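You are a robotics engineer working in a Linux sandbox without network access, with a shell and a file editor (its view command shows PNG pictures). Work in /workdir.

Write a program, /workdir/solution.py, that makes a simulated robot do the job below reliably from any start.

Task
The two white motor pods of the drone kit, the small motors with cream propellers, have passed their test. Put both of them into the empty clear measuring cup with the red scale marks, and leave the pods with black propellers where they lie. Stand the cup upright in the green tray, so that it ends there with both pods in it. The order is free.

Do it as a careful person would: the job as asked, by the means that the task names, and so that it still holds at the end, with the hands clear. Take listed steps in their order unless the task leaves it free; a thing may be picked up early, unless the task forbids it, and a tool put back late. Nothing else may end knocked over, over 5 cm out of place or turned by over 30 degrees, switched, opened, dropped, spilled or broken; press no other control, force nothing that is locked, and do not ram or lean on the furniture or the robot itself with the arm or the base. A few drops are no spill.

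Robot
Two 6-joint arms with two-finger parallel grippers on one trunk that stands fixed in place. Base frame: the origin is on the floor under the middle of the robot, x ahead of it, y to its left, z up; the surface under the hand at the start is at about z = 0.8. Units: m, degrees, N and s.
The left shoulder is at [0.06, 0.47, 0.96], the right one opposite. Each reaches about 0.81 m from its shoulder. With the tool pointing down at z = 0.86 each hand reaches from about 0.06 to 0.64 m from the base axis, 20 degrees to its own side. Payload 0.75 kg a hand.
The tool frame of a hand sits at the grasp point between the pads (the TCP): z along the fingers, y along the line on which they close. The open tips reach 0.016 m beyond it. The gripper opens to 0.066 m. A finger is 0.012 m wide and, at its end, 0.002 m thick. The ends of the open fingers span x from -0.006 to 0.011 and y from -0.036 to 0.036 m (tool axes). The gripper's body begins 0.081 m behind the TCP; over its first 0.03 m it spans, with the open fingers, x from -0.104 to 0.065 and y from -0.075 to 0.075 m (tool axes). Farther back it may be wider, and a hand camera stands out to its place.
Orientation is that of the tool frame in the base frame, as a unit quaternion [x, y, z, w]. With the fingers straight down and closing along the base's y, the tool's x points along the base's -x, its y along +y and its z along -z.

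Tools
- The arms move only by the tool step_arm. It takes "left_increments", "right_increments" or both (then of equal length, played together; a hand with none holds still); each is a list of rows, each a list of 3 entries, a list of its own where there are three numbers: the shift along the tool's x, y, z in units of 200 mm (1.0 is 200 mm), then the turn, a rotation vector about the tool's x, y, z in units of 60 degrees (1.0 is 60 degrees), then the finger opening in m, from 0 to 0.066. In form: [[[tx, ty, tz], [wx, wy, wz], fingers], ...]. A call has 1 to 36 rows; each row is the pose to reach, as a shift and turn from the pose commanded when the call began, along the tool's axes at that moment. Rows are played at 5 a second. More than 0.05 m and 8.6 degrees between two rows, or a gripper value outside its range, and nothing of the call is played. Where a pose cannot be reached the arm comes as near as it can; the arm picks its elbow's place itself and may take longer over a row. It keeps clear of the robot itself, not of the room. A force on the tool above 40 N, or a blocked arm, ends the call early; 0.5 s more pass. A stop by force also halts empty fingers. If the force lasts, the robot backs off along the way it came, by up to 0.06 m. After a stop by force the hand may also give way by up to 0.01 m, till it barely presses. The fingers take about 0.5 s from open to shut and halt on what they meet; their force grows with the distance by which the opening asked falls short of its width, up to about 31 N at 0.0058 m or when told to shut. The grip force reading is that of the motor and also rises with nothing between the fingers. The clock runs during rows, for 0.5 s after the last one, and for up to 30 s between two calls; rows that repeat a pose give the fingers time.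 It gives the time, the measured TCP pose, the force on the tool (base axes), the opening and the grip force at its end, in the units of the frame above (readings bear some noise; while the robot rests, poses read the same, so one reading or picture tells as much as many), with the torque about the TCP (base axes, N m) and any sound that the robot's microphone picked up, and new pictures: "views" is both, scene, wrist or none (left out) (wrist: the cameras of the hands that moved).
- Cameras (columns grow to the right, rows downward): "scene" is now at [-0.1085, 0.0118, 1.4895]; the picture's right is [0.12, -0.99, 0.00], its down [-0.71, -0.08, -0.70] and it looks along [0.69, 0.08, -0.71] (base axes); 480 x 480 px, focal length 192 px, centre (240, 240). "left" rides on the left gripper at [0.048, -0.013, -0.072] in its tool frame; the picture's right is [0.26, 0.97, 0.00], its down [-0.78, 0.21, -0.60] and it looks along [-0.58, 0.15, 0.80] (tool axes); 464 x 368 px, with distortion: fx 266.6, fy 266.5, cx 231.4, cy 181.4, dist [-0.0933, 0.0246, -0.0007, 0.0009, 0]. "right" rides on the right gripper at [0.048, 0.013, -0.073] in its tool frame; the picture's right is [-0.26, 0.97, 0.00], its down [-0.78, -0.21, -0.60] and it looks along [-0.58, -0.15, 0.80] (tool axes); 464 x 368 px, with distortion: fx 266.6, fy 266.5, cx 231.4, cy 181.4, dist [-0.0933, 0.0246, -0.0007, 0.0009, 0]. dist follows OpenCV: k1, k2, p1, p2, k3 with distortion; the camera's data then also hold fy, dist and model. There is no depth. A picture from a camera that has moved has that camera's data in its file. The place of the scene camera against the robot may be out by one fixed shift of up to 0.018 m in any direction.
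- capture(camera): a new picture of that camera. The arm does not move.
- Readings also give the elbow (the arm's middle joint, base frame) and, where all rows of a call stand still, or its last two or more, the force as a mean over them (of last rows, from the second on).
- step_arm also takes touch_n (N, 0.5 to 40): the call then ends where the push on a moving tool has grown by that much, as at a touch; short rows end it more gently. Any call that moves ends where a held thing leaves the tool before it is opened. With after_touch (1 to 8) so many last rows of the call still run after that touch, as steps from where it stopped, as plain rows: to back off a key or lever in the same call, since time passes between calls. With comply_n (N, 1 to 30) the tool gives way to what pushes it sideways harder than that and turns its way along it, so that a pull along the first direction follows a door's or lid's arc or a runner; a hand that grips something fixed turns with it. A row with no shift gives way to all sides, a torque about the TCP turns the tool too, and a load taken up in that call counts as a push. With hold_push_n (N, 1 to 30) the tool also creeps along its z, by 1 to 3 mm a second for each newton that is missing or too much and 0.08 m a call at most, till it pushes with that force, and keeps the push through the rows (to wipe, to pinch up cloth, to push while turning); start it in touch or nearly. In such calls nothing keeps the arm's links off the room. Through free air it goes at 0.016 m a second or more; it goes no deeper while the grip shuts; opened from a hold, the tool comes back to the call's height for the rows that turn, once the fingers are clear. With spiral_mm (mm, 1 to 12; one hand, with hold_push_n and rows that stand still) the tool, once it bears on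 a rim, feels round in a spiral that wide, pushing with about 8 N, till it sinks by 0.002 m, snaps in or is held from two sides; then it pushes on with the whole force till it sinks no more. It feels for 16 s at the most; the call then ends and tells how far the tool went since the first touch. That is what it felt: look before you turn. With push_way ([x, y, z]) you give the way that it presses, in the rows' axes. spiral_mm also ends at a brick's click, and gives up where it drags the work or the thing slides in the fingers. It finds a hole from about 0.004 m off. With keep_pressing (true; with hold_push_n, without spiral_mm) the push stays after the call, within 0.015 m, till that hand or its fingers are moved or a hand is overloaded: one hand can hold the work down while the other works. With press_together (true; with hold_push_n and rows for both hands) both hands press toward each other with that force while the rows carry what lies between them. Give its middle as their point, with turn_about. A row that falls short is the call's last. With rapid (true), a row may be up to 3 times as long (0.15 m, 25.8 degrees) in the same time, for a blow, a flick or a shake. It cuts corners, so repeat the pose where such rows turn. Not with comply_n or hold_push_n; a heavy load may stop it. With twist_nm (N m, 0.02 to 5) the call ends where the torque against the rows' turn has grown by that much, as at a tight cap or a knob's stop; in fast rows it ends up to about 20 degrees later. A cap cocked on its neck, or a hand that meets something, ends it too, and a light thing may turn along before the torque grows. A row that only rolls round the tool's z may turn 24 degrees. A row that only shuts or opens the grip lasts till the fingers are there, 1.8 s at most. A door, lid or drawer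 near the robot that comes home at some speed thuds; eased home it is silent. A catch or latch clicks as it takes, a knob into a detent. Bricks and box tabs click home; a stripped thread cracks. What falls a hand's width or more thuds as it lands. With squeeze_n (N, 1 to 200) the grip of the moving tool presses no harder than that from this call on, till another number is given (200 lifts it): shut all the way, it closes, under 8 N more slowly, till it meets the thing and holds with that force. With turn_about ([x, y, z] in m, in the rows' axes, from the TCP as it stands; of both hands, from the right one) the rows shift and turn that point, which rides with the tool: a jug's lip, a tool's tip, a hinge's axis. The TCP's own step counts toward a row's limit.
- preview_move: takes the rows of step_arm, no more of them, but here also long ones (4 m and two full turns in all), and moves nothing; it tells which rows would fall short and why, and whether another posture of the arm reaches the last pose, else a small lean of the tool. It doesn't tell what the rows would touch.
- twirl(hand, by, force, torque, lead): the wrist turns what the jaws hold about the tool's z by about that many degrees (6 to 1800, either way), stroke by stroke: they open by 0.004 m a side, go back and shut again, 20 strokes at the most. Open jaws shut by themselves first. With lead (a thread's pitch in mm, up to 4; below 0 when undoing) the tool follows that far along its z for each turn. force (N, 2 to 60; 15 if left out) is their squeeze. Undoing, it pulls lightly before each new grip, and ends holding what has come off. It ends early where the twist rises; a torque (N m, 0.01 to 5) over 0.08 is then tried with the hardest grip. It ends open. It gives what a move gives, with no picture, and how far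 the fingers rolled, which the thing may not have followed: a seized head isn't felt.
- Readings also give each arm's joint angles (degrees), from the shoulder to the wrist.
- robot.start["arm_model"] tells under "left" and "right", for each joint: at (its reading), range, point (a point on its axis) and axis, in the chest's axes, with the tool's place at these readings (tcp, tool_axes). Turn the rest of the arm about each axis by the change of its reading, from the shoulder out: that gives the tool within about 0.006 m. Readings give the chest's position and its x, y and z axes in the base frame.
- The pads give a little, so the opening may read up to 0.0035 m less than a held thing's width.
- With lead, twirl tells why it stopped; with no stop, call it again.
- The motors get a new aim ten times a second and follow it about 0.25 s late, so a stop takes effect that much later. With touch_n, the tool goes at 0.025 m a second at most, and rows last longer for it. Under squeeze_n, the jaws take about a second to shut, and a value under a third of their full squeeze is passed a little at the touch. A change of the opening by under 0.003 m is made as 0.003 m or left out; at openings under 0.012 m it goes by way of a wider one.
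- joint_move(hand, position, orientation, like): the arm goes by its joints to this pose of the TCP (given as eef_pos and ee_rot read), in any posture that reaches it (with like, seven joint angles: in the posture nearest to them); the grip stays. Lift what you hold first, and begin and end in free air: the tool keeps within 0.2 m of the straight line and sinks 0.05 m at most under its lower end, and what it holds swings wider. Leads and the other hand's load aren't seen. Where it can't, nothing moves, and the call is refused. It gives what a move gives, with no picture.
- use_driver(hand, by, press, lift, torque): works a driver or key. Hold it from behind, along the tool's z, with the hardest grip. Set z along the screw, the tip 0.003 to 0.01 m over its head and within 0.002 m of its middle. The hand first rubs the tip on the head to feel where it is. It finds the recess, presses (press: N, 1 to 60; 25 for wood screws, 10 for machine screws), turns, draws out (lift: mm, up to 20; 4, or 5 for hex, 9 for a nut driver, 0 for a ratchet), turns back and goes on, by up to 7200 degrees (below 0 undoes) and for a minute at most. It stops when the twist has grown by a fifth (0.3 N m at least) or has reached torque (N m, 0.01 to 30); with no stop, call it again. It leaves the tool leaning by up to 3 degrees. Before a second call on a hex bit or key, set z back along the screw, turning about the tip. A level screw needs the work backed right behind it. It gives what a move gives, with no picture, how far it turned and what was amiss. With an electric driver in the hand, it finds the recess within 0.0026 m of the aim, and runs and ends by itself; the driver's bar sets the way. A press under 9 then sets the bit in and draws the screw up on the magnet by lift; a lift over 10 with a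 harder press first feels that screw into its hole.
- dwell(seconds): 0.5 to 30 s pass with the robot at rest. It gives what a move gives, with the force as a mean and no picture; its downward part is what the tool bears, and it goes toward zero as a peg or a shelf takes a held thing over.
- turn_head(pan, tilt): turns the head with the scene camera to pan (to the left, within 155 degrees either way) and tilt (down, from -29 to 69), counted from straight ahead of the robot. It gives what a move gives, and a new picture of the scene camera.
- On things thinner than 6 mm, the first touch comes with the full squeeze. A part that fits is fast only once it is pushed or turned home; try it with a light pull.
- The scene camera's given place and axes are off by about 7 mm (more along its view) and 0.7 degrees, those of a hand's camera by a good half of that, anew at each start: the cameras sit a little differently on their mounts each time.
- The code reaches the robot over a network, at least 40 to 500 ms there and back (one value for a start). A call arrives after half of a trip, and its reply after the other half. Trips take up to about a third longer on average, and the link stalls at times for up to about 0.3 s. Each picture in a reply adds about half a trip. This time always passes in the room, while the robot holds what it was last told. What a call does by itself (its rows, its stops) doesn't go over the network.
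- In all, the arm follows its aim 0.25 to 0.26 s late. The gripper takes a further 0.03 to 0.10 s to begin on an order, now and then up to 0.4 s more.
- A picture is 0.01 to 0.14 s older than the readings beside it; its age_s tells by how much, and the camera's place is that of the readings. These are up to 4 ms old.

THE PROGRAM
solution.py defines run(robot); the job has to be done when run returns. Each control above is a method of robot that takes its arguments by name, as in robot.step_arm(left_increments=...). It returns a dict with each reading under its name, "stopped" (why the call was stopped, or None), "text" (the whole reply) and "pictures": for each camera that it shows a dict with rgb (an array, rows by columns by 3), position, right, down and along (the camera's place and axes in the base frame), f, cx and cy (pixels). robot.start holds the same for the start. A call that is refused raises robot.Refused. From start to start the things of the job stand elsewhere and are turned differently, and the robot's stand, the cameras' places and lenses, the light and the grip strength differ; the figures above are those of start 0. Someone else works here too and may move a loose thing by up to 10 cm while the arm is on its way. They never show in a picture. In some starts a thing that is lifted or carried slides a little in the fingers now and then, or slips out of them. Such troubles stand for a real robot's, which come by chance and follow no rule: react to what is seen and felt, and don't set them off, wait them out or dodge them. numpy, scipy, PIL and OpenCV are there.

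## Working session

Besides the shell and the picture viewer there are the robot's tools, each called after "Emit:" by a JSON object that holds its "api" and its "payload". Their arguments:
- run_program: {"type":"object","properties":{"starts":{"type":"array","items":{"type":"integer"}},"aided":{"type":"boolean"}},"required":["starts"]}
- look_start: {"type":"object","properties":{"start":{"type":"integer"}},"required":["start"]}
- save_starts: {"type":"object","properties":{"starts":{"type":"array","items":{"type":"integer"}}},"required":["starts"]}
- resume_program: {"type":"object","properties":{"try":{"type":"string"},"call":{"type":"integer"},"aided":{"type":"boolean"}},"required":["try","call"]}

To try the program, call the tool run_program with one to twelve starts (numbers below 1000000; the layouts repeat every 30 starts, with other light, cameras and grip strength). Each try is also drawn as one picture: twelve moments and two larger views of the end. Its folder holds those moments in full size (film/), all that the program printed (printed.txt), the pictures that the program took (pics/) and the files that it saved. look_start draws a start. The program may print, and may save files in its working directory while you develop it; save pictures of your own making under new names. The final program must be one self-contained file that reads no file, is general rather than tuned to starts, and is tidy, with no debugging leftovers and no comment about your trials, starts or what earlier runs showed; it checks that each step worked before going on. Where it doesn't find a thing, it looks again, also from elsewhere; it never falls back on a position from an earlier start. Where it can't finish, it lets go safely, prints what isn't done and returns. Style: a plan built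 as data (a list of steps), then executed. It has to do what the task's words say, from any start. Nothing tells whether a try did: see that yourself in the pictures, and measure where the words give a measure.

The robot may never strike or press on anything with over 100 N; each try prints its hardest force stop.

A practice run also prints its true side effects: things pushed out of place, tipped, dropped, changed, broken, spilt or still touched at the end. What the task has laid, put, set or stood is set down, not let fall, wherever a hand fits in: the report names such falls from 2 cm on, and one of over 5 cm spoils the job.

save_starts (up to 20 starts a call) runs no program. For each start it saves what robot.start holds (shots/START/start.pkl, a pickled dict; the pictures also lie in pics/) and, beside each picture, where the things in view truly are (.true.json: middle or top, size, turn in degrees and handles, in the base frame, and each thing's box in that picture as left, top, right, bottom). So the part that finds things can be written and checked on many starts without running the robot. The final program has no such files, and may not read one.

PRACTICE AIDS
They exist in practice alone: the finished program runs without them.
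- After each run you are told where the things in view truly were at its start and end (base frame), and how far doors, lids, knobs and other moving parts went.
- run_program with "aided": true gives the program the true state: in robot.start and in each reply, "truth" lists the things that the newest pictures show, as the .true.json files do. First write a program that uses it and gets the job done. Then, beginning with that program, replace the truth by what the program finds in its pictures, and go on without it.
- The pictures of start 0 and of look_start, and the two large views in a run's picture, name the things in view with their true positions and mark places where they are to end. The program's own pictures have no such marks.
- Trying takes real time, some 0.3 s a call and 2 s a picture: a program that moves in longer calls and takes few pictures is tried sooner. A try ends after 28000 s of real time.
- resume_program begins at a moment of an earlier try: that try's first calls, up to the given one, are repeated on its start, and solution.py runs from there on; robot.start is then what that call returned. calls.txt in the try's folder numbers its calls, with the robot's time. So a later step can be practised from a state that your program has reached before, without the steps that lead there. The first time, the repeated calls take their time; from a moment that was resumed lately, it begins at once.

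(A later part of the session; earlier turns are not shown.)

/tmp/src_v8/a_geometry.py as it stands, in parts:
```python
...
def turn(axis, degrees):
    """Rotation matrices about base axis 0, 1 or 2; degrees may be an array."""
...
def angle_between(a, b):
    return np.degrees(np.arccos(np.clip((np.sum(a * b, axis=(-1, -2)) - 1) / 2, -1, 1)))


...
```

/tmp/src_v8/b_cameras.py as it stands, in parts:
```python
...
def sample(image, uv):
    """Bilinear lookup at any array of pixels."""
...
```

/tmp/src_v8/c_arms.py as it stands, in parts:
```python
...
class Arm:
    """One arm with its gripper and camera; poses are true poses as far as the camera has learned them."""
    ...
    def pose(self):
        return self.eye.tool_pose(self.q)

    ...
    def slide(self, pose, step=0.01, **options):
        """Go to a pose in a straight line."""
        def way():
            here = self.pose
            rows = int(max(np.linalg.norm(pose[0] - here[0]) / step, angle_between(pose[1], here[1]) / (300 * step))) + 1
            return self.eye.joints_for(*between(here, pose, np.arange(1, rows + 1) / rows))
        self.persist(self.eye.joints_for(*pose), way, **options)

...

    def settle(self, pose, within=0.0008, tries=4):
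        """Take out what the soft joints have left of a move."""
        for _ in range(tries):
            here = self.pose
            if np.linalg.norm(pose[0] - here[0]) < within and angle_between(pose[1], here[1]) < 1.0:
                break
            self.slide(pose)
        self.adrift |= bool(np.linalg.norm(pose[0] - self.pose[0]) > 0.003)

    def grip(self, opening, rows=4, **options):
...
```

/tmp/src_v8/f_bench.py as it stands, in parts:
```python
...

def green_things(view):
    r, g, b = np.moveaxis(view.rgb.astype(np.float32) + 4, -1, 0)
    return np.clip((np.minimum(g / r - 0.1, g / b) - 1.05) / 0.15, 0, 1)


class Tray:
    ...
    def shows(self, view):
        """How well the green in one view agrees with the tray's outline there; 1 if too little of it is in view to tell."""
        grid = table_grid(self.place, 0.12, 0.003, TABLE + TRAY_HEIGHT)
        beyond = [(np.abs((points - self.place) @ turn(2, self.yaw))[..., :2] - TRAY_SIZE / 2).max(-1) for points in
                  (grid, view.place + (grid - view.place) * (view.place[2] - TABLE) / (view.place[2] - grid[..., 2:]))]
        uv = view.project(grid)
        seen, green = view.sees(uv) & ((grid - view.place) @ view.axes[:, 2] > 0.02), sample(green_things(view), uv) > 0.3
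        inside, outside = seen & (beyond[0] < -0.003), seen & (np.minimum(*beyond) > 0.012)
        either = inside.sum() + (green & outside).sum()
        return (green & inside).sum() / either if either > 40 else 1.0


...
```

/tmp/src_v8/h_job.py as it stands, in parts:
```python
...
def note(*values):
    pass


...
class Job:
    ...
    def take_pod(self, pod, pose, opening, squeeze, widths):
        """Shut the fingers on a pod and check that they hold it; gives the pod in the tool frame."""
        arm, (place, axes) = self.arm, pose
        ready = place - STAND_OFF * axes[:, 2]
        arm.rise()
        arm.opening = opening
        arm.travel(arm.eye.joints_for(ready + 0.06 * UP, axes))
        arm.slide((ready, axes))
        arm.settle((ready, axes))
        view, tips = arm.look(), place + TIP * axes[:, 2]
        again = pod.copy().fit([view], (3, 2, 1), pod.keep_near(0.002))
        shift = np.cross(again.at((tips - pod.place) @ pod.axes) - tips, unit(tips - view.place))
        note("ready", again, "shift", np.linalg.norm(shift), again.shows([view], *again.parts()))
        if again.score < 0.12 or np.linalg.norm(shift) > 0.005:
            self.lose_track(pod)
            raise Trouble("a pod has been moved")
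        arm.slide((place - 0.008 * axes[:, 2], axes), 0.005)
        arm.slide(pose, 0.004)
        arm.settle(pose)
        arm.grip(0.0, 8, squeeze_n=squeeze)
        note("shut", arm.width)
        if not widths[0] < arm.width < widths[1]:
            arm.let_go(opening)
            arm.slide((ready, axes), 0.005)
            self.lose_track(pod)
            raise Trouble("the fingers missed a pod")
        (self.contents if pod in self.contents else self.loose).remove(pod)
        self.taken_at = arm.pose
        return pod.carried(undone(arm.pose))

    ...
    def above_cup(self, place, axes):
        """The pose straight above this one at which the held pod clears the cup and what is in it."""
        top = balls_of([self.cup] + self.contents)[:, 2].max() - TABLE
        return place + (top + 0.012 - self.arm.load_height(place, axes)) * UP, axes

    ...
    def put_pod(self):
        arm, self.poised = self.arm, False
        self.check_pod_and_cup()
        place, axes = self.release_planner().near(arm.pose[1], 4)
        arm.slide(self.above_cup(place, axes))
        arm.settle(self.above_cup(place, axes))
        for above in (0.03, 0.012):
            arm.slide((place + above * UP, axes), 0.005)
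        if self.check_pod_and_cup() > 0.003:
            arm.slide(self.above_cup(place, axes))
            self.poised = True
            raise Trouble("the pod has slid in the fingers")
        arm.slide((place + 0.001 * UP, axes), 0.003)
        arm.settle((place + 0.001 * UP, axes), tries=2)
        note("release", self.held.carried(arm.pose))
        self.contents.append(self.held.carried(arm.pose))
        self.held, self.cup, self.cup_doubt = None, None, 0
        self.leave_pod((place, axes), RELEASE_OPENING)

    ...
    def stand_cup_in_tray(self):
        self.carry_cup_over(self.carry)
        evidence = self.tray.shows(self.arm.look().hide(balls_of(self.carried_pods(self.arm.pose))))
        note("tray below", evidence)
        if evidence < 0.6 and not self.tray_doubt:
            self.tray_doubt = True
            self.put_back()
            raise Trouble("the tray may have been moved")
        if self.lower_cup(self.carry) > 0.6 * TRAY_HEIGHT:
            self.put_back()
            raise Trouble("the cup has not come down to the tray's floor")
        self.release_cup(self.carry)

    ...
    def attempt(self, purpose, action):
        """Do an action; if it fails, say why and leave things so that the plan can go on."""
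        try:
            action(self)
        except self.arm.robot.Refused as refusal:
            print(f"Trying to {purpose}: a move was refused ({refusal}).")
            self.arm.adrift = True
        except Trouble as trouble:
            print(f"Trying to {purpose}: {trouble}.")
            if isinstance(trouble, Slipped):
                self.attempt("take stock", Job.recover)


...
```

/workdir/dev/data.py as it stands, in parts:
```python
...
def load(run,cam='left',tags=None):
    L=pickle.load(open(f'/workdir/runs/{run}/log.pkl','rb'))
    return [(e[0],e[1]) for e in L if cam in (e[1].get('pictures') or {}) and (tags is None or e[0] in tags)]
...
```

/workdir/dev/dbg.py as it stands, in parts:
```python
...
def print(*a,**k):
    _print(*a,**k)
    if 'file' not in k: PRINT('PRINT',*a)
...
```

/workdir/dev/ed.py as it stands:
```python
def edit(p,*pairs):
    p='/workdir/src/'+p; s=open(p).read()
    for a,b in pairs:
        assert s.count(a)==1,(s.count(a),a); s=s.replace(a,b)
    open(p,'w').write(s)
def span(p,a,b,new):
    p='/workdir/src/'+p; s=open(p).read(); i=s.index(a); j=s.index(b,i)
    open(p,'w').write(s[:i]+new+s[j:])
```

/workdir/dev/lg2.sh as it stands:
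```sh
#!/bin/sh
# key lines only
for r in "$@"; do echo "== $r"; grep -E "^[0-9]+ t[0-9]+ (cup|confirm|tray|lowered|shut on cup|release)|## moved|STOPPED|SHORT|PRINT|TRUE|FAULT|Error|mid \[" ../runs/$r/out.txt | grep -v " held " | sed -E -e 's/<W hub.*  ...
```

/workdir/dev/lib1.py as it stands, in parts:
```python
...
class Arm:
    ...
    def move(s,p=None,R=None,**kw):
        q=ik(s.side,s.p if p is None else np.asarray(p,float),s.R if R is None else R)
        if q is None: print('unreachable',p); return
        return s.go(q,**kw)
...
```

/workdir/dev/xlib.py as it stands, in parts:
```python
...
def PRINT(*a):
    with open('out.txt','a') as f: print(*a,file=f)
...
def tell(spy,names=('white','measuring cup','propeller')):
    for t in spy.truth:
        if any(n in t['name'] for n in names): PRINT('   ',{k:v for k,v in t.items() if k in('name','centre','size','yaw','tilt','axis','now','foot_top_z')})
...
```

```bash
cd /workdir/dev; python - <<'E'
from ed import *
edit('f_bench.py',
('''def green_things(view):
    r, g, b = np.moveaxis(view.rgb.astype(np.float32) + 4, -1, 0)
    return np.clip((np.minimum(g / r - 0.1, g / b) - 1.05) / 0.15, 0, 1)
''','''def greenness(view):
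    r, g, b = np.moveaxis(view.rgb.astype(np.float32) + 4, -1, 0)
    return np.minimum(g / r - 0.1, g / b) - 1


def green_things(view):
    return np.clip((greenness(view) - 0.05) / 0.15, 0, 1)
'''),
('''"""How well the green in one view agrees with the tray's outline there; 1 if too little of it is in view to tell."""''',
 '''"""How well the green in one view, however pale through the cup, fills the tray's outline; 1 if too little is in view."""'''),
('''sample(green_things(view), uv) > 0.3''','''sample(greenness(view), uv) > 0'''))
edit('h_job.py',('evidence < 0.6 and not self.tray_doubt','evidence < 0.55 and not self.tray_doubt'),
('''        arm.slide((ready, axes))
        arm.settle((ready, axes))
        view, tips''','''        arm.slide((ready, axes))
        arm.settle((ready, axes), 0.0025)
        view, tips'''),
('''        arm.settle(self.above_cup(place, axes))''','''        arm.settle(self.above_cup(place, axes), 0.0025)'''),
('''        arm.settle((ready, axes))
        self.confirm_cup''','''        arm.settle((ready, axes), 0.0025)
        self.confirm_cup'''),
('tries=2)\n        note("release"','tries=3)\n        note("release"'))
edit('c_arms.py',('''    def settle(self, pose, within=0.0008, tries=4):
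        """Take out what the soft joints have left of a move."""
        for _ in range(tries):
            here = self.pose
            if np.linalg.norm(pose[0] - here[0]) < within and angle_between(pose[1], here[1]) < 1.0:
                break
            self.slide(pose)
        self.adrift |= bool(np.linalg.norm(pose[0] - self.pose[0]) > 0.003)
''','''    def settle(self, pose, within=0.0017, tries=6):
        """Take out what the soft joints have left of a move. Small moves scatter too, so each try asks a little less."""
        for slack in 0.0003 * np.arange(tries):
            here = self.pose
            if np.linalg.norm(pose[0] - here[0]) < within + slack and angle_between(pose[1], here[1]) < 1.5:
                return
            self.slide(pose)
        self.adrift |= bool(np.linalg.norm(pose[0] - self.pose[0]) > 0.004)
'''))
E
cat > k32.py <<'E'
from mod import *
O=[o for o in pickle.load(open('/tmp/trays.pkl','rb')) if o[3]>.3 and o[3]!=1.0]
e=np.array([t.shows(v) for _,v,t,_,_ in O]); print(np.sort(e)[:8].round(2),[o[0] for o,x in zip(O,e) if x<.7])
for s in (.015,.025,.04):
    x=np.array([Tray(t.place+s*turn(2,a)[:,0],t.yaw,1).shows(v) for _,v,t,_,_ in O for a in range(0,360,45)]); print(s,(x<.55).mean())
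E
python k32.py; grep -n "settle(" ../src/*.py
```

```text
[0.   0.63 0.63 0.8  0.82 0.84 0.84 0.85] ['s/033_start60', 's/033_start61', 's/033_start61']
0.015 0.10135135135135136
0.025 0.6824324324324325
0.04 0.9763513513513513
../src/c_arms.py:151:    def settle(self, pose, within=0.0017, tries=6):
../src/h_job.py:265:        arm.settle((ready, axes), 0.0025)
../src/h_job.py:275:        arm.settle(pose)
../src/h_job.py:349:        arm.settle(self.above_cup(place, axes), 0.0025)
../src/h_job.py:357:        arm.settle((place + 0.001 * UP, axes), tries=3)
../src/h_job.py:396:        arm.settle((ready, axes), 0.0025)
../src/h_job.py:400:        arm.settle((place, axes))
../src/h_job.py:439:        arm.settle(over, 0.003, 2)
```

```bash
cd /workdir/dev; python - <<'E'
from ed import *
edit('h_job.py',('''        except Trouble as trouble:
            print(f"Trying to {purpose}: {trouble}.")
''','''        except (ArithmeticError, LookupError, ValueError, cv2.error) as error:
            print(f"Trying to {purpose}: what was seen could not be worked out ({error!r}).")
        except Trouble as trouble:
            print(f"Trying to {purpose}: {trouble}.")
'''))
E
cat >> dbg.py <<'E'
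_settle=Arm.settle
def _spy_settle(self,pose,*a,**k):
    n=STATE['spy'].n; e0=np.linalg.norm(pose[0]-self.pose[0]); _settle(self,pose,*a,**k)
    PRINT('   settle',a,k,'%.1f'%(e0*1000),'calls',STATE['spy'].n-n,'left',((self.pose[0]-pose[0])@pose[1]*1000).round(1))
Arm.settle=_spy_settle
E
./mk.sh dbg.py
```

```text
(no output)
```

Emit:
{"api": "run_program", "payload": {"starts": [90,91,92,93,94,95,96], "aided": true}}

```text
start 90: the program ran to its end; ended at 528 s after 213 calls; force stops 0; side effects: none; picture: runs/041_start90/film.png
truly, at the start (base frame, m): white clockwise motor pod middle [0.654, 0.169, 0.82], turned 2.0 degrees; measuring cup middle [0.315, 0.273, 0.84], turned -127.0 degrees; white clockwise motor pod middle [0.578, 0.102, 0.816], turned -63.0 degrees; green pass tray top [0.319, -0.116, 0.803], turned 153.0 degrees; pass tray middle [0.319, -0.116, 0.811], turned 153.0 degrees; arm card middle [0.497, 0.234, 0.804], turned 177.0 degrees; micro plug middle [0.478, 0.106, 0.802], turned -93.0 degrees; arm card middle [0.532, -0.025, 0.801], turned -88.0 degrees; zip bag middle [0.508, 0.118, 0.803], its own corners [[0.462, 0.15, 0.804], [0.458, 0.092, 0.805], [0.552, 0.086, 0.802], [0.556, 0.144, 0.805]], 100% lying open; charging lead middle [0.507, 0.12, 0.801]; guide cover middle [0.56, 0.24, 0.803], turned to -0.0 degrees (shut 0.0, open 178.0); build guide middle [0.56, 0.24, 0.802], turned -86.0 degrees; parts list middle [0.565, 0.239, 0.8], its own corners [[0.487, 0.287, 0.8], [0.494, 0.18, 0.8], [0.644, 0.19, 0.8], [0.636, 0.298, 0.8]], 100% lying open; arm card middle [0.591, 0.231, 0.806], turned 180.0 degrees; black anticlockwise motor pod middle [0.589, 0.166, 0.821], turned 87.0 degrees;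 propeller middle [0.586, 0.123, 0.821], turned to 0.0 degrees (shut 0.0, open 360.0)
truly, at the end (base frame, m): white clockwise motor pod middle [0.31, -0.128, 0.881], turned -109.0 degrees; measuring cup middle [0.319, -0.116, 0.844], turned -127.0 degrees; white clockwise motor pod middle [0.323, -0.118, 0.865], turned -130.0 degrees; green pass tray top [0.319, -0.116, 0.803], turned 153.0 degrees; guide cover middle [0.56, 0.24, 0.803], turned to -0.0 degrees (shut 0.0, open 178.0); build guide middle [0.56, 0.24, 0.802], turned -87.0 degrees; arm card middle [0.591, 0.231, 0.806], turned 180.0 degrees; arm card middle [0.597, 0.242, 0.804], turned -180.0 degrees; arm card middle [0.497, 0.234, 0.804], turned 177.0 degrees; charger start key middle [0.603, -0.436, 0.833], slid to -0.0 (shut 0.0, open 0.002); charger mode slider middle [0.602, -0.366, 0.838], slid to 0.0 (shut 0.0, open 0.032); black anticlockwise motor pod middle [0.589, 0.166, 0.821], turned 87.0 degrees; mixing pot middle [0.7, 0.3, 0.82], turned -90.0 degrees; flight cell middle [0.518, -0.458, 0.804], turned 19.0 degrees; flight cell middle [0.51, -0.402, 0.804], turned 6.0 degrees; cell charger middle [0.64, -0.4, 0.817], turned -90.0 degrees
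truly, parts that move: guide cover turns from 0 (shut) to 178 (open) degrees: -0 at the start, -0 to -0 on the way, -0 at the end; propeller turns from 0 (shut) to 360 (open) degrees: 0 at the start, 0 to 3.2 on the way, 0 at the end; throttle dial turns from 0 (shut) to 120 (open) degrees: 0 at the start, 0 to 0 on the way, 0 at the end; propeller turns from 0 (shut) to 360 (open) degrees: 1.3 at the start, 1.3 to 1.3 on the way, 1.3 at the end; propeller turns from 0 (shut) to 360 (open) degrees: 0 at the start, 0 to 0 on the way, 0 at the end; hub power key slides from 0 (shut) to 2 (open) mm: -0 at the start, -0 to -0 on the way, -0 at the end; propeller turns from 0 (shut) to 360 (open) degrees: 0 at the start, 0 to 0 on the way, 0 at the end; charger mode slider slides from 0 (shut) to 32 (open) mm: 0 at the start, 0 to 0 on the way, 0 at the end
Trying to put it into the cup: the cup may have been moved.
Trying to put it into the cup: the pod has slid in the fingers.
Both white pods are in the cup, and the cup stands in the tray.

start 91: the program ran to its end; ended at 469 s after 175 calls; force stops 1, the hardest at 40 N; side effects: none; picture: runs/041_start91/film.png
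truly, at the start (base frame, m): white clockwise motor pod middle [0.704, 0.119, 0.82], turned 2.0 degrees; measuring cup middle [0.384, 0.245, 0.84], turned -77.0 degrees; white clockwise motor pod middle [0.628, 0.052, 0.816], turned -63.0 degrees; green pass tray top [0.313, -0.108, 0.803], turned 149.0 degrees; pass tray middle [0.313, -0.108, 0.811], turned 149.0 degrees; micro plug middle [0.528, 0.056, 0.802], turned -93.0 degrees; zip bag middle [0.558, 0.068, 0.803], its own corners [[0.512, 0.1, 0.804], [0.508, 0.042, 0.805], [0.602, 0.036, 0.802], [0.606, 0.094, 0.805]], 100% lying open; charging lead middle [0.557, 0.07, 0.801]; USB plug middle [0.568, 0.074, 0.803], turned -124.0 degrees; arm card middle [0.582, -0.075, 0.801], turned -88.0 degrees; arm card middle [0.547, 0.184, 0.804], turned 177.0 degrees; propeller middle [0.636, 0.073, 0.821], turned to 0.0 degrees (shut 0.0, open 360.0)
truly, at the end (base frame, m): white clockwise motor pod middle [0.318, -0.103, 0.876], turned 178.0 degrees; measuring cup middle [0.313, -0.109, 0.844], turned -77.0 degrees; white clockwise motor pod middle [0.31, -0.109, 0.866], turned -110.0 degrees; green pass tray top [0.313, -0.108, 0.803], turned 149.0 degrees; charger mode slider middle [0.652, -0.416, 0.838], slid to 0.0 (shut 0.0, open 0.032); charger start key middle [0.653, -0.486, 0.833], slid to -0.0 (shut 0.0, open 0.002); arm card middle [0.547, 0.184, 0.804], turned 177.0 degrees; flight hub middle [0.6, 0.4, 0.809], turned -90.0 degrees; guide cover middle [0.61, 0.19, 0.803], turned to -0.0 degrees (shut 0.0, open 178.0); flight cell middle [0.56, -0.452, 0.804], turned 6.0 degrees; flight cell middle [0.568, -0.396, 0.804], turned -7.0 degrees; arm card middle [0.641, 0.181, 0.806], turned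 180.0 degrees; flight cell middle [0.568, -0.508, 0.804], turned 19.0 degrees; cell charger middle [0.69, -0.45, 0.817], turned -90.0 degrees; flight cell middle [0.56, -0.564, 0.804], turned 32.0 degrees; mixing pot middle [0.75, 0.25, 0.82], turned -90.0 degrees
truly, parts that move: propeller turns from 0 (shut) to 360 (open) degrees: 0 at the start, 0 to 7.8 on the way, 1.3 at the end; charger start key slides from 0 (shut) to 2 (open) mm: -0 at the start, -0 to -0 on the way, -0 at the end; throttle dial turns from 0 (shut) to 120 (open) degrees: 0 at the start, 0 to 0 on the way, 0 at the end; thrust stand switch turns from 0 (shut) to 24 (open) degrees: 0 at the start, 0 to 0 on the way, 0 at the end; bottom third parts cabinet drawer slides from 0 (shut) to 125 (open) mm: 0 at the start, 0 to 0 on the way, 0 at the end; bottom second parts cabinet drawer slides from 0 (shut) to 125 (open) mm: 0 at the start, 0 to 0 on the way, 0 at the end; guide cover turns from 0 (shut) to 178 (open) degrees: -0 at the start, -0 to -0 on the way, -0 at the end; hub power key slides from 0 (shut) to 2 (open) mm: -0 at the start, -0 to -0 on the way, -0 at the end
Both white pods are in the cup, and the cup stands in the tray.

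start 92: the program ran to its end; ended at 520 s after 206 calls; force stops 0; side effects: none; picture: runs/041_start92/film.png
truly, at the start (base frame, m): white clockwise motor pod middle [0.654, 0.069, 0.82], turned 2.0 degrees; measuring cup middle [0.402, 0.049, 0.84], turned 82.0 degrees; white clockwise motor pod middle [0.578, 0.002, 0.816], turned -63.0 degrees; green pass tray top [0.261, -0.111, 0.803], turned 73.0 degrees; pass tray middle [0.261, -0.111, 0.811], turned 73.0 degrees; arm card middle [0.497, 0.134, 0.804], turned 177.0 degrees; micro plug middle [0.478, 0.006, 0.802], turned -93.0 degrees; guide cover middle [0.56, 0.141, 0.803], turned to -0.0 degrees (shut 0.0, open 178.0); hub power key middle [0.523, 0.323, 0.806], slid to -0.0 (shut 0.0, open 0.002); zip bag middle [0.508, 0.018, 0.803], its own corners [[0.462, 0.05, 0.804], [0.458, -0.008, 0.805], [0.552, -0.014, 0.802], [0.556, 0.044, 0.805]], 100% lying open; build guide middle [0.56, 0.141, 0.802], turned -86.0 degrees; charging lead middle [0.507, 0.02, 0.801]; USB plug middle [0.518, 0.024, 0.803], turned -124.0 degrees; parts list middle [0.565, 0.139, 0.8], its own corners [[0.487, 0.188, 0.8], [0.494, 0.08, 0.8], [0.644, 0.091, 0.8], [0.636, 0.198, 0.8]], 100% lying open; arm card middle [0.591, 0.131, 0.806], turned 180.0 degrees; arm card middle [0.597, 0.142, 0.804], turned -180.0 degrees
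truly, at the end (base frame, m): white clockwise motor pod middle [0.262, -0.111, 0.875], turned -157.0 degrees; measuring cup middle [0.262, -0.11, 0.844], turned 82.0 degrees; white clockwise motor pod middle [0.254, -0.106, 0.865], turned -125.0 degrees; green pass tray top [0.261, -0.111, 0.803], turned 73.0 degrees; flight hub middle [0.55, 0.35, 0.809], turned -90.0 degrees; guide cover middle [0.56, 0.141, 0.803], turned to -0.0 degrees (shut 0.0, open 178.0); arm card middle [0.597, 0.142, 0.804], turned -180.0 degrees; mixing pot middle [0.7, 0.2, 0.82], turned -90.0 degrees; arm card middle [0.591, 0.131, 0.806], turned 180.0 degrees; arm card middle [0.497, 0.134, 0.804], turned 177.0 degrees; charger mode slider middle [0.602, -0.466, 0.838], slid to 0.0 (shut 0.0, open 0.032); track tester middle [0.77, 0.32, 0.827], turned -90.0 degrees; black anticlockwise motor pod middle [0.589, 0.066, 0.821], turned 87.0 degrees; flight cell middle [0.518, -0.446, 0.804], turned -7.0 degrees; throttle dial middle [0.6, -0.32, 0.852], turned to 0.0 degrees (shut 0.0, open 120.0); flight cell middle [0.51, -0.502, 0.804], turned 6.0 degrees
truly, parts that move: guide cover turns from 0 (shut) to 178 (open) degrees: -0 at the start, -0 to -0 on the way, -0 at the end; hub power key slides from 0 (shut) to 2 (open) mm: -0 at the start, -0 to -0 on the way, -0 at the end; throttle dial turns from 0 (shut) to 120 (open) degrees: 0 at the start, 0 to 0 on the way, 0 at the end; propeller turns from 0 (shut) to 360 (open) degrees: 1.3 at the start, 0 to 30.8 on the way, -0 at the end; pair key slides from 0 (shut) to 2 (open) mm: -0 at the start, -0 to -0 on the way, -0 at the end; test key slides from 0 (shut) to 2 (open) mm: -0 at the start, -0 to -0 on the way, -0 at the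 end; remote power key slides from 0 (shut) to 2 (open) mm: -0 at the start, -0 to -0 on the way, -0 at the end; charger mode slider slides from 0 (shut) to 32 (open) mm: 0 at the start, 0 to 0 on the way, 0 at the end
Trying to take hold of the cup: the cup may have been moved.
Trying to take hold of the cup: the cup may have been moved.
Trying to find the cup and see what is in it: the cup has been moved.
Both white pods are in the cup, and the cup stands in the tray.

start 93: the program ran to its end; ended at 786 s after 320 calls; force stops 0; side effects: none; picture: runs/041_start93/film.png
truly, at the start (base frame, m): white clockwise motor pod middle [0.654, 0.169, 0.82], turned 2.0 degrees; measuring cup middle [0.241, 0.231, 0.84], turned 80.0 degrees; white clockwise motor pod middle [0.578, 0.102, 0.816], turned -63.0 degrees; green pass tray top [0.403, -0.12, 0.803], turned 46.0 degrees; pass tray middle [0.403, -0.12, 0.811], turned 46.0 degrees; micro plug middle [0.478, 0.106, 0.802], turned -93.0 degrees; arm card middle [0.532, -0.024, 0.801], turned -88.0 degrees; zip bag middle [0.508, 0.118, 0.803], its own corners [[0.462, 0.15, 0.804], [0.458, 0.092, 0.805], [0.552, 0.086, 0.802], [0.556, 0.144, 0.805]], 100% lying open; charging lead middle [0.507, 0.12, 0.801]; USB plug middle [0.518, 0.124, 0.803], turned -124.0 degrees; arm card middle [0.497, 0.234, 0.804], turned 177.0 degrees; propeller middle [0.586, 0.123, 0.821], turned to 0.0 degrees (shut 0.0, open 360.0); drone canopy middle [0.618, 0.061, 0.809], turned -90.0 degrees; throttle dial middle [0.6, -0.22, 0.852], turned to 0.0 degrees (shut 0.0, open 120.0); guide cover middle [0.56, 0.241, 0.803], turned to -0.0 degrees (shut 0.0, open 178.0); build guide middle [0.56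, 0.241, 0.802], turned -86.0 degrees
truly, at the end (base frame, m): white clockwise motor pod middle [0.393, -0.134, 0.88], turned -96.0 degrees; measuring cup middle [0.402, -0.121, 0.844], turned 76.0 degrees; white clockwise motor pod middle [0.408, -0.123, 0.865], turned -112.0 degrees; green pass tray top [0.403, -0.12, 0.803], turned 46.0 degrees; charger start key middle [0.603, -0.436, 0.833], slid to -0.0 (shut 0.0, open 0.002); charger mode slider middle [0.602, -0.366, 0.838], slid to 0.0 (shut 0.0, open 0.032); guide cover middle [0.56, 0.241, 0.803], turned to -0.0 degrees (shut 0.0, open 178.0); arm card middle [0.591, 0.231, 0.806], turned 180.0 degrees; arm card middle [0.497, 0.234, 0.804], turned 177.0 degrees; cell charger middle [0.64, -0.4, 0.817], turned -90.0 degrees; flight cell middle [0.518, -0.458, 0.804], turned 19.0 degrees; flight cell middle [0.51, -0.402, 0.804], turned 6.0 degrees; mixing pot middle [0.7, 0.3, 0.82], turned -90.0 degrees; flight cell middle [0.518, -0.346, 0.804], turned -7.0 degrees; flight hub middle [0.55, 0.45, 0.809], turned -90.0 degrees; flight cell middle [0.51, -0.514, 0.804], turned 32.0 degrees
truly, parts that move: propeller turns from 0 (shut) to 360 (open) degrees: 0 at the start, 0 to 4.4 on the way, 0 at the end; throttle dial turns from 0 (shut) to 120 (open) degrees: 0 at the start, 0 to 0 on the way, 0 at the end; guide cover turns from 0 (shut) to 178 (open) degrees: -0 at the start, -0 to -0 on the way, -0 at the end; bench scale tare button slides from 0 (shut) to 2 (open) mm: -0 at the start, -0 to -0 on the way, -0 at the end; bottom third parts cabinet drawer slides from 0 (shut) to 125 (open) mm: 0 at the start, 0 to 0 on the way, 0 at the end; bottom right parts cabinet drawer slides from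 0 (shut) to 125 (open) mm: 0 at the start, 0 to 0 on the way, 0 at the end; propeller turns from 0 (shut) to 360 (open) degrees: 1.3 at the start, 1.3 to 1.3 on the way, 1.3 at the end; propeller turns from 0 (shut) to 360 (open) degrees: 0 at the start, 0 to 0.2 on the way, 0.2 at the end
Trying to take hold of the cup: the cup may have been moved.
Trying to take hold of the cup: the cup may have been moved.
Trying to find the cup and see what is in it: the cup has been moved.
Both white pods are in the cup, and the cup stands in the tray.

start 94: the program ran to its end; ended at 452 s after 183 calls; force stops 0; side effects: none; picture: runs/041_start94/film.png
truly, at the start (base frame, m): white clockwise motor pod middle [0.704, 0.119, 0.82], turned 2.0 degrees; measuring cup middle [0.409, 0.111, 0.84], turned 132.0 degrees; white clockwise motor pod middle [0.628, 0.052, 0.816], turned -63.0 degrees; green pass tray top [0.319, -0.179, 0.803], turned 36.0 degrees; pass tray middle [0.319, -0.179, 0.811], turned 36.0 degrees; arm card middle [0.547, 0.184, 0.804], turned 177.0 degrees; micro plug middle [0.528, 0.056, 0.802], turned -93.0 degrees; zip bag middle [0.558, 0.068, 0.803], its own corners [[0.512, 0.1, 0.804], [0.508, 0.042, 0.805], [0.602, 0.036, 0.802], [0.606, 0.094, 0.805]], 100% lying open; charging lead middle [0.557, 0.07, 0.801]; USB plug middle [0.568, 0.074, 0.803], turned -124.0 degrees; arm card middle [0.582, -0.074, 0.801], turned -88.0 degrees; guide cover middle [0.61, 0.191, 0.803], turned to -0.0 degrees (shut 0.0, open 178.0); build guide middle [0.61, 0.191, 0.802], turned -86.0 degrees; hub power key middle [0.573, 0.373, 0.806], slid to -0.0 (shut 0.0, open 0.002)
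truly, at the end (base frame, m): white clockwise motor pod middle [0.319, -0.178, 0.876], turned -145.0 degrees; measuring cup middle [0.319, -0.176, 0.844], turned 136.0 degrees; white clockwise motor pod middle [0.317, -0.178, 0.866], turned -109.0 degrees; green pass tray top [0.319, -0.179, 0.803], turned 36.0 degrees; arm card middle [0.547, 0.184, 0.804], turned 177.0 degrees; flight hub middle [0.6, 0.4, 0.809], turned -90.0 degrees; guide cover middle [0.61, 0.191, 0.803], turned to -0.0 degrees (shut 0.0, open 178.0); arm card middle [0.641, 0.181, 0.806], turned 180.0 degrees; charger mode slider middle [0.652, -0.416, 0.838], slid to 0.0 (shut 0.0, open 0.032); flight cell middle [0.56, -0.452, 0.804], turned 6.0 degrees; flight cell middle [0.568, -0.396, 0.804], turned -7.0 degrees; charger start key middle [0.653, -0.486, 0.833], slid to -0.0 (shut 0.0, open 0.002); flight cell middle [0.568, -0.508, 0.804], turned 19.0 degrees; mixing pot middle [0.75, 0.25, 0.82], turned -90.0 degrees; flight cell middle [0.56, -0.564, 0.804], turned 32.0 degrees; cell charger middle [0.69, -0.45, 0.817], turned -90.0 degrees
truly, parts that move: guide cover turns from 0 (shut) to 178 (open) degrees: -0 at the start, -0 to -0 on the way, -0 at the end; hub power key slides from 0 (shut) to 2 (open) mm: -0 at the start, -0 to -0 on the way, -0 at the end; throttle dial turns from 0 (shut) to 120 (open) degrees: 0 at the start, 0 to 0 on the way, 0 at the end; thrust stand switch turns from 0 (shut) to 24 (open) degrees: 0 at the start, 0 to 0 on the way, 0 at the end; propeller turns from 0 (shut) to 360 (open) degrees: 1.3 at the start, 0 to 11.3 on the way, 0 at the end; charger mode slider slides from 0 (shut) to 32 (open) mm: 0 at the start, 0 to 0 on the way, 0 at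 the end; propeller turns from 0 (shut) to 360 (open) degrees: 0 at the start, 0 to 0 on the way, 0 at the end; propeller turns from 0 (shut) to 360 (open) degrees: 1.3 at the start, 1.3 to 1.3 on the way, 1.3 at the end
Both white pods are in the cup, and the cup stands in the tray.

start 95: the program ran to its end; ended at 471 s after 208 calls; force stops 1, the hardest at 40 N; side effects: none; picture: runs/041_start95/film.png
truly, at the start (base frame, m): white clockwise motor pod middle [0.654, 0.119, 0.82], turned 2.0 degrees; measuring cup middle [0.321, 0.16, 0.84], turned -40.0 degrees; white clockwise motor pod middle [0.578, 0.052, 0.816], turned -63.0 degrees; green pass tray top [0.28, -0.006, 0.803], turned -98.0 degrees; pass tray middle [0.28, -0.006, 0.811], turned -98.0 degrees; arm card middle [0.532, -0.075, 0.801], turned -88.0 degrees; zip bag middle [0.508, 0.068, 0.803], its own corners [[0.462, 0.1, 0.804], [0.458, 0.042, 0.805], [0.552, 0.036, 0.802], [0.556, 0.094, 0.805]], 100% lying open; arm card middle [0.497, 0.184, 0.804], turned 177.0 degrees; drone canopy middle [0.618, 0.011, 0.809], turned -90.0 degrees; throttle dial middle [0.6, -0.27, 0.852], turned to 0.0 degrees (shut 0.0, open 120.0)
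truly, at the end (base frame, m): white clockwise motor pod middle [0.289, 0.001, 0.875], turned 164.0 degrees; measuring cup middle [0.281, -0.006, 0.844], turned -39.0 degrees; white clockwise motor pod middle [0.278, -0.005, 0.866], turned -117.0 degrees; green pass tray top [0.28, -0.006, 0.803], turned -98.0 degrees; flight hub middle [0.55, 0.4, 0.809], turned -90.0 degrees; guide cover middle [0.56, 0.19, 0.803], turned to -0.0 degrees (shut 0.0, open 178.0); arm card middle [0.591, 0.181, 0.806], turned 180.0 degrees; arm card middle [0.497, 0.184, 0.804], turned 177.0 degrees; charger mode slider middle [0.602, -0.416, 0.838], slid to 0.0 (shut 0.0, open 0.032); mixing pot middle [0.7, 0.25, 0.82], turned -90.0 degrees; charger start key middle [0.603, -0.486, 0.833], slid to -0.0 (shut 0.0, open 0.002); flight cell middle [0.51, -0.452, 0.804], turned 6.0 degrees; flight cell middle [0.518, -0.396, 0.804], turned -7.0 degrees; flight cell middle [0.518, -0.508, 0.804], turned 19.0 degrees; cell charger middle [0.64, -0.45, 0.817], turned -90.0 degrees; flight cell middle [0.51, -0.564, 0.804], turned 32.0 degrees
truly, parts that move: throttle dial turns from 0 (shut) to 120 (open) degrees: 0 at the start, 0 to 0 on the way, 0 at the end; thrust stand switch turns from 0 (shut) to 24 (open) degrees: 0 at the start, 0 to 0 on the way, 0 at the end; bottom third parts cabinet drawer slides from 0 (shut) to 125 (open) mm: 0 at the start, 0 to 0 on the way, 0 at the end; bottom second parts cabinet drawer slides from 0 (shut) to 125 (open) mm: 0 at the start, 0 to 0 on the way, 0 at the end; middle third parts cabinet drawer slides from 0 (shut) to 125 (open) mm: 0 at the start, 0 to 0 on the way, 0 at the end; guide cover turns from 0 (shut) to 178 (open) degrees: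 -0 at the start, -0 to -0 on the way, -0 at the end; propeller turns from 0 (shut) to 360 (open) degrees: 1.3 at the start, 0 to 5.5 on the way, 5 at the end; test key slides from 0 (shut) to 2 (open) mm: -0 at the start, -0 to -0 on the way, -0 at the end
Trying to take hold of the cup: the cup may have been moved.
Trying to take hold of the cup: the cup may have been moved.
Both white pods are in the cup, and the cup stands in the tray.

start 96: the program ran to its end; ended at 445 s after 167 calls; force stops 0; side effects: none; picture: runs/041_start96/film.png
truly, at the start (base frame, m): white clockwise motor pod middle [0.704, 0.169, 0.82], turned 2.0 degrees; measuring cup middle [0.288, 0.18, 0.84], turned -28.0 degrees; white clockwise motor pod middle [0.628, 0.102, 0.816], turned -63.0 degrees; green pass tray top [0.359, 0.022, 0.803], turned -41.0 degrees; pass tray middle [0.359, 0.022, 0.811], turned -41.0 degrees; arm card middle [0.547, 0.234, 0.804], turned 177.0 degrees; hub power key middle [0.573, 0.423, 0.806], slid to -0.0 (shut 0.0, open 0.002); arm card middle [0.582, -0.024, 0.801], turned -88.0 degrees; guide cover middle [0.61, 0.241, 0.803], turned to -0.0 degrees (shut 0.0, open 178.0); build guide middle [0.61, 0.241, 0.802], turned -86.0 degrees; zip bag middle [0.558, 0.118, 0.803], its own corners [[0.512, 0.15, 0.804], [0.508, 0.092, 0.805], [0.602, 0.086, 0.802], [0.606, 0.144, 0.805]], 100% lying open; flight hub middle [0.6, 0.45, 0.809], turned -90.0 degrees; charging lead middle [0.557, 0.12, 0.801]; USB plug middle [0.568, 0.124, 0.803], turned -124.0 degrees; arm card middle [0.641, 0.231, 0.806], turned 180.0 degrees; arm card middle [0.647, 0.242, 0.804], turned -180.0 degrees
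truly, at the end (base frame, m): white clockwise motor pod middle [0.365, 0.027, 0.873], turned 177.0 degrees; measuring cup middle [0.36, 0.023, 0.844], turned -29.0 degrees; white clockwise motor pod middle [0.354, 0.026, 0.865], turned -115.0 degrees; green pass tray top [0.359, 0.022, 0.803], turned -41.0 degrees; arm card middle [0.547, 0.234, 0.804], turned 177.0 degrees; guide cover middle [0.61, 0.241, 0.803], turned to -0.0 degrees (shut 0.0, open 178.0); arm card middle [0.641, 0.231, 0.806], turned 180.0 degrees; charger start key middle [0.653, -0.436, 0.833], slid to -0.0 (shut 0.0, open 0.002); charger mode slider middle [0.652, -0.366, 0.838], slid to 0.0 (shut 0.0, open 0.032); flight cell middle [0.56, -0.402, 0.804], turned 6.0 degrees; flight cell middle [0.568, -0.458, 0.804], turned 19.0 degrees; flight hub middle [0.6, 0.45, 0.809], turned -90.0 degrees; flight cell middle [0.56, -0.514, 0.804], turned 32.0 degrees; zip bag middle [0.558, 0.118, 0.803], its own corners [[0.512, 0.15, 0.804], [0.508, 0.092, 0.805], [0.602, 0.086, 0.804], [0.605, 0.144, 0.805]], 100% lying open; cell charger middle [0.69, -0.4, 0.817], turned -90.0 degrees; mixing pot middle [0.75, 0.3, 0.82], turned -90.0 degrees
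truly, parts that move: hub power key slides from 0 (shut) to 2 (open) mm: -0 at the start, -0 to -0 on the way, -0 at the end; guide cover turns from 0 (shut) to 178 (open) degrees: -0 at the start, -0 to -0 on the way, -0 at the end; charger mode slider slides from 0 (shut) to 32 (open) mm: 0 at the start, 0 to 0 on the way, 0 at the end; throttle dial turns from 0 (shut) to 120 (open) degrees: 0 at the start, 0 to 0 on the way, 0 at the end; propeller turns from 0 (shut) to 360 (open) degrees: 1.3 at the start, 0 to 6.3 on the way, 0 at the end; propeller turns from 0 (shut) to 360 (open) degrees: 0 at the start, 0 to 0 on the way, 0 at the end; propeller turns from 0 (shut) to 360 (open) degrees: 1.3 at the start, 1.3 to 1.3 on the way, 1.3 at the end; charger start key slides from 0 (shut) to 2 (open) mm: -0 at the start, -0 to -0 on the way, -0 at the end
Both white pods are in the cup, and the cup stands in the tray.
```

```bash
cd /workdir/dev; for r in ../runs/041_*; do grep -h "settle\|tray below" $r/out.txt | sed -E 's/ +/ /g; s/settle //; s/\{.*\}//; s/^[0-9]+ t[0-9]+//' | tr '\n' '|'; echo; done; ./lg2.sh 041_start93 041_start90
```

```text
 (0.0025,)  1.2 calls 0 left [ 0.9 -0.8 0. ]| ()  1.1 calls 0 left [ 0.3 1. -0.3]| (0.003, 2)  1.9 calls 0 left [-0.8 -1.4 -1.1]| tray below 0.963| (0.0025,)  1.2 calls 0 left [-0.3 0.6 -1. ]| ()  0.5 calls 0 left [-0.5 0.1 -0.1]| (0.0025,)  0.6 calls 0 left [ 0.3 -0.6 0.1]| (0.0025,)  1.1 calls 0 left [0.7 0.2 0.9]| ()  1.4 calls 0 left [-0.7 0.7 -1. ]| (0.0025,)  2.6 calls 1 left [-0.8 0.2 0.5]| ()  1.2 calls 0 left [ 1. -0.3 0.5]| (0.0025,)  0.7 calls 0 left [-0.4 -0.3 0.6]| ()  1.1 calls 0 left [ 0.5 -0.9 0.2]|
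 (0.0025,)  2.9 calls 1 left [1. 1.3 0.6]| ()  0.5 calls 0 left [-0.2 0.2 -0.5]| (0.003, 2)  1.9 calls 0 left [ 0.4 -1.8 0.1]| tray below 0.9847| (0.0025,)  0.9 calls 0 left [-0.3 -0.2 0.8]| ()  1.3 calls 0 left [-1.2 0.2 0.5]| (0.0025,)  1.4 calls 0 left [ 0.8 -0.3 1.1]| ()  1.0 calls 0 left [-0.4 0.9 -0.1]| (0.0025,)  1.1 calls 0 left [0.8 0.5 0.5]| ()  1.3 calls 0 left [ 0.7 1.1 -0.2]| (0.0025,)  0.9 calls 0 left [-0.2 0.8 0.1]| ()  0.9 calls 0 left [ 0.7 -0.6 -0.1]|
 (0.0025,)  1.9 calls 0 left [ 1.8 0.1 -0.7]| (0.0025,)  4.8 calls 1 left [-1.5 2.1 0. ]| ()  1.1 calls 0 left [-0.6 0.9 0.2]| (0.003, 2)  1.3 calls 0 left [ 1.1 -0.6 -0.4]| tray below 1| (0.0025,)  2.6 calls 1 left [ 1.3 -0.4 1.7]| ()  1.8 calls 1 left [0.3 0.6 1.1]| (0.0025,)  4.2 calls 1 left [ 0.8 -1. -0. ]| ()  1.6 calls 0 left [-0.8 0.5 -1.3]| (0.0025,)  1.7 calls 0 left [ 1.5 -0.8 -0.3]| ()  1.1 calls 0 left [ 0.1 -1. 0.3]| (0.0025,)  2.0 calls 0 left [ 1.9 -0.4 -0.3]| ()  1.9 calls 1 left [ 0. -1.4 -0.2]|
 (0.0025,)  2.8 calls 1 left [ 2.1 -0.4 0.7]| (0.0025,)  1.5 calls 0 left [1.4 0.6 0.4]| ()  0.7 calls 0 left [-0.7 -0.2 -0.2]| (0.003, 2)  1.1 calls 0 left [-0.7 -0.1 -0.8]| tray below 0.9792| (0.0025,)  0.8 calls 0 left [-0.1 0.5 -0.6]| ()  2.7 calls 1 left [-0.2 0.5 -0. ]| (0.0025,)  2.1 calls 0 left [-1.3 -1.4 -0.9]| ()  0.7 calls 0 left [ 0.2 -0.6 -0.2]| (0.0025,)  1.5 calls 0 left [-1.4 0.5 -0.1]| ()  0.9 calls 0 left [0.8 0.3 0.1]| (0.0025,)  1.2 calls 0 left [ 0.8 -0.7 0.6]| ()  0.9 calls 0 left [-0. 0.9 -0.2]| (0.0025,)  1.3 calls 0 left [-0.1 -0.9 0.9]| ()  0.9 calls 0 left [-0. -0.5 -0.7]| (0.0025,)  2.3 calls 0 left [ 1.5 -1.7 -0.1]| ()  1.0 calls 0 left [ 0.7 -0.4 0.6]| (0.0025,)  3.9 calls 2 left [0.6 0.4 0.4]| ()  1.2 calls 0 left [-0.9 -0. 0.8]| (0.0025,)  0.5 calls 0 left [ 0.1 -0.4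 0.4]| ()  2.0 calls 3 left [-0.6 1. -0.1]|
 (0.0025,)  2.1 calls 0 left [ 1.7 -0.2 1.2]| ()  1.0 calls 0 left [ 0.9 -0.3 0.1]| (0.003, 2)  1.7 calls 0 left [-0.7 -1.5 0.1]| tray below 0.9946| (0.0025,)  2.9 calls 1 left [-1.5 1.7 0.2]| ()  1.0 calls 0 left [-0.9 0.4 0.4]| (0.0025,)  8.0 calls 1 left [ 1.3 -1.6 -0.7]| ()  2.8 calls 2 left [-0.8 -0.7 0.3]| (0.0025,)  2.6 calls 1 left [1.1 1.4 1.6]| ()  1.2 calls 0 left [-0.3 0.6 -1. ]| (0.0025,)  8.7 calls 1 left [-0.8 0. 0.5]| ()  0.3 calls 0 left [ 0. 0.3 -0.2]|
 (0.0025,)  15.2 calls 7 left [-15.5 4.2 -1.5]| (0.0025,)  2.0 calls 0 left [0.5 1.1 1.6]| ()  0.9 calls 0 left [0. 0.4 0.8]| (0.003, 2)  2.0 calls 0 left [ 0.6 -1.7 -0.7]| tray below 0.9904| (0.0025,)  2.8 calls 1 left [-0. -1.4 1.1]| ()  1.7 calls 1 left [-0.9 0.2 0.2]| (0.0025,)  1.0 calls 0 left [-0.9 0.3 -0.1]| ()  1.2 calls 0 left [ 1.2 -0.3 -0. ]| (0.0025,)  2.9 calls 1 left [1.2 1. 1.8]| ()  1.6 calls 0 left [0.8 1.4 0.2]| (0.0025,)  1.5 calls 0 left [0.3 1.4 0.4]| ()  1.5 calls 0 left [ 0.4 -1.2 -0.8]|
 (0.0025,)  2.4 calls 0 left [2.3 0.9 0.2]| ()  1.4 calls 0 left [-0.5 1.3 0.4]| (0.003, 2)  2.4 calls 0 left [-0.8 1.9 -1.3]| tray below 0.9938| (0.0025,)  1.8 calls 0 left [-0.6 -0.4 -1.6]| ()  1.8 calls 2 left [-1.6 0. -0.7]| (0.0025,)  1.5 calls 0 left [-0.2 -1. 1.2]| ()  1.0 calls 0 left [0. 1. 0.1]| (0.0025,)  1.4 calls 0 left [0.4 1.1 0.7]| ()  1.1 calls 0 left [0.6 0.2 0.8]| (0.0025,)  3.1 calls 1 left [ 0.1 -1.1 0.1]| ()  0.7 calls 0 left [-0.7 -0.1 -0.3]|
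== 041_start93
32 cup [0.245 0.229 0.8 ] 0.722 l 0.673|41 tray [ 0.406 -0.124 0.8 ] 45 0.876|46 cf 0.835 2| MV48 [0.267, 0.145, 0.84] 0|50 cf 0.328 1|!! take hold of the cup: the cup may have been moved.|53 cf 0.362 2|!! take hold of the cup: the cup may have been moved.|63 cup [0.271 0.142 0.8 ] 0.604 l 0.570|!! find the cup and see what is in it: the cup has been moved.|73 cup [0.272 0.143 0.8 ] 0.726 l 0.669|81 tray [ 0.406 -0.123 0.8 ] 45 0.879|86 cf 0.884 2|90 cf 0.798 1|93 shut on cup 0.052 22.6| T 0 []| MV94 [0.266, 0.145, 0.877] 0| MV95 [0.352, -0.022, 0.881] 0| MV96 [0.403, -0.12, 0.88] 0|97 tray below 0.979| MV98 [0.402, -0.121, 0.853] 0| MV99 [0.401, -0.121, 0.844] 0|99 lowered 3.294e-05 sunk 0|114 cup [ 0.404 -0.123 0.803 ] 0.432 l 0.235|122 tray [ 0.406 -0.124 0.8 ] 45 0.871| T 0 []|179 cf 0.667 2|183 cf 0.890 1|187 cf 0.762 1|188 release pod 0.00 [ 2 0 67.]| T 0 [[2, 0, 65]]|203 cup [ 0.405 -0.125 0.803 ] 0.397 l 0.438|203 cup by pods [ 0.405 -0.125 0.803 ] 0.396 | pod 0.64 [ 5 -1 63.]| pod 0.64 [ 4 0 63.]| T 0 [[4, -1, 61]]| T 0 [[4, -1, 61]]|215 cf 0.691 2|219 cf 1 1|223 cf 0.912 1|224 release pod 0.00 [ 2 -13 85.]| T 0 [[0, -18, 85], [4, -1, 61]]|240 cup [ 0.405 -0.125 0.803 ] 0.336 l 0.402|240 cup by pods [ 0.405 -0.125 0.803 ] 0.337 | pod 0.50 [ -1 -11 81.]| pod 0.48 [ 4 -0 63.]| pod 0.50 [ -1 -11 81.]| pod 0.48 [ 4 0 63.]| T 0 [[-3, -14, 81], [5, -1, 61]]|244 ready pod 0.39 [ 1 -10 79.] shift 0.001 0.303| T 0 [[-2, -15, 81], [5, -2, 61]]|252 cf 0.661 2|255 cf 1 1|259 cf 0.877 1|260 release pod 0.00 [ -1 -12 81.]| T 0 [[-3, -17, 82], [5, -2, 61]]|276 cup [ 0.405 -0.125 0.803 ] 0.325 l 0.378|276 cup by pods [ 0.405 -0.125 0.803 ] 0.329 | pod 0.50 [ 4 -1 63.]| pod 0.52 [ -3 -11 79.]| pod 0.50 [ 5 -1 63.]| pod 0.52 [ -3 -11 79.]| T 0 [[-5, -15, 79], [5, -1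, 61]]|282 ready pod 0.24 [ -3 -11 81.] shift 0.000 0.206| T 0 [[-5, -15, 78], [5, -2, 61]]|290 cf 0.71 2|294 cf 1 1|298 cf 0.835 1|302 release pod 0.00 [ -3 -12 82.]| T 0 [[-4, -18, 83], [5, -2, 61]]|318 cup [ 0.406 -0.125 0.803 ] 0.296 l 0.379|318 cup by pods [ 0.406 -0.125 0.803 ] 0.299 | pod 0.61 [-7 -9 77.]| pod 0.50 [ 5 -1 62.]| pod 0.61 [-8 -9 77.]| pod 0.50 [ 4 -1 62.]| T 0 [[-9, -13, 76], [6, -2, 61]]|PRINT Both white pods are in the cup, and the cup stands in the tray.|
== 041_start90
32 cup [0.321 0.282 0.8 ] 0.710 l 0.616|40 tray [ 0.334 -0.106 0.8 ] 156 0.832|45 cf 0.766 2|48 cf 0.761 1|51 shut on cup 0.052 22.6| T 0 []| MV52 [0.314, 0.274, 0.878] 0| MV53 [0.316, 0.03, 0.879] 0| MV54 [0.317, -0.005, 0.879] 1| MV55 [0.318, -0.115, 0.879] 0|56 tray below 0.963| MV57 [0.32, -0.119, 0.851] 0| MV58 [0.319, -0.116, 0.844] 0|58 lowered 0.000 sunk 0|74 cup [ 0.334 -0.106 0.803 ] 0.544 l 0.513|81 tray [ 0.334 -0.106 0.8 ] 156 0.830| T 0 []|132 cf 0.747 2|136 cf 0.628 1|!! put it into the cup: the cup may have been moved.|140 cf 0.745 2|144 cf 0.743 1|148 cf 0.800 1|!! put it into the cup: the pod has slid in the fingers.|150 cf 0.797 1|154 cf 0.975 1|155 release pod 0.00 [ 1 0 68.]| T 0 [[2, -1, 66]]|171 cup [ 0.334 -0.106 0.803 ] 0.500 l 0.469| pod 0.51 [ 4 -2 63.]| T 0 [[4, -1, 61]]| T 0 [[4, -1, 61]]|186 cf 0.718 2|190 cf 1 1|194 cf 0.970 1|195 release pod 0.00 [ -6 -14 83.]| T 0 [[-8, -15, 82], [4, -1, 61]]|211 cup [ 0.333 -0.106 0.803 ] 0.423 l 0.423|211 cup by pods [ 0.333 -0.106 0.803 ] 0.425 | pod 0.43 [ 4 -2 63.]| pod 0.37 [ -5 -11 77.]| pod 0.43 [ 5 -3 63.]| pod 0.37 [ -5 -11 77.]| T 0 [[-9, -12, 77], [4, -2, 61]]|PRINT Both white pods are in the cup, and the cup stands in the tray.|
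```

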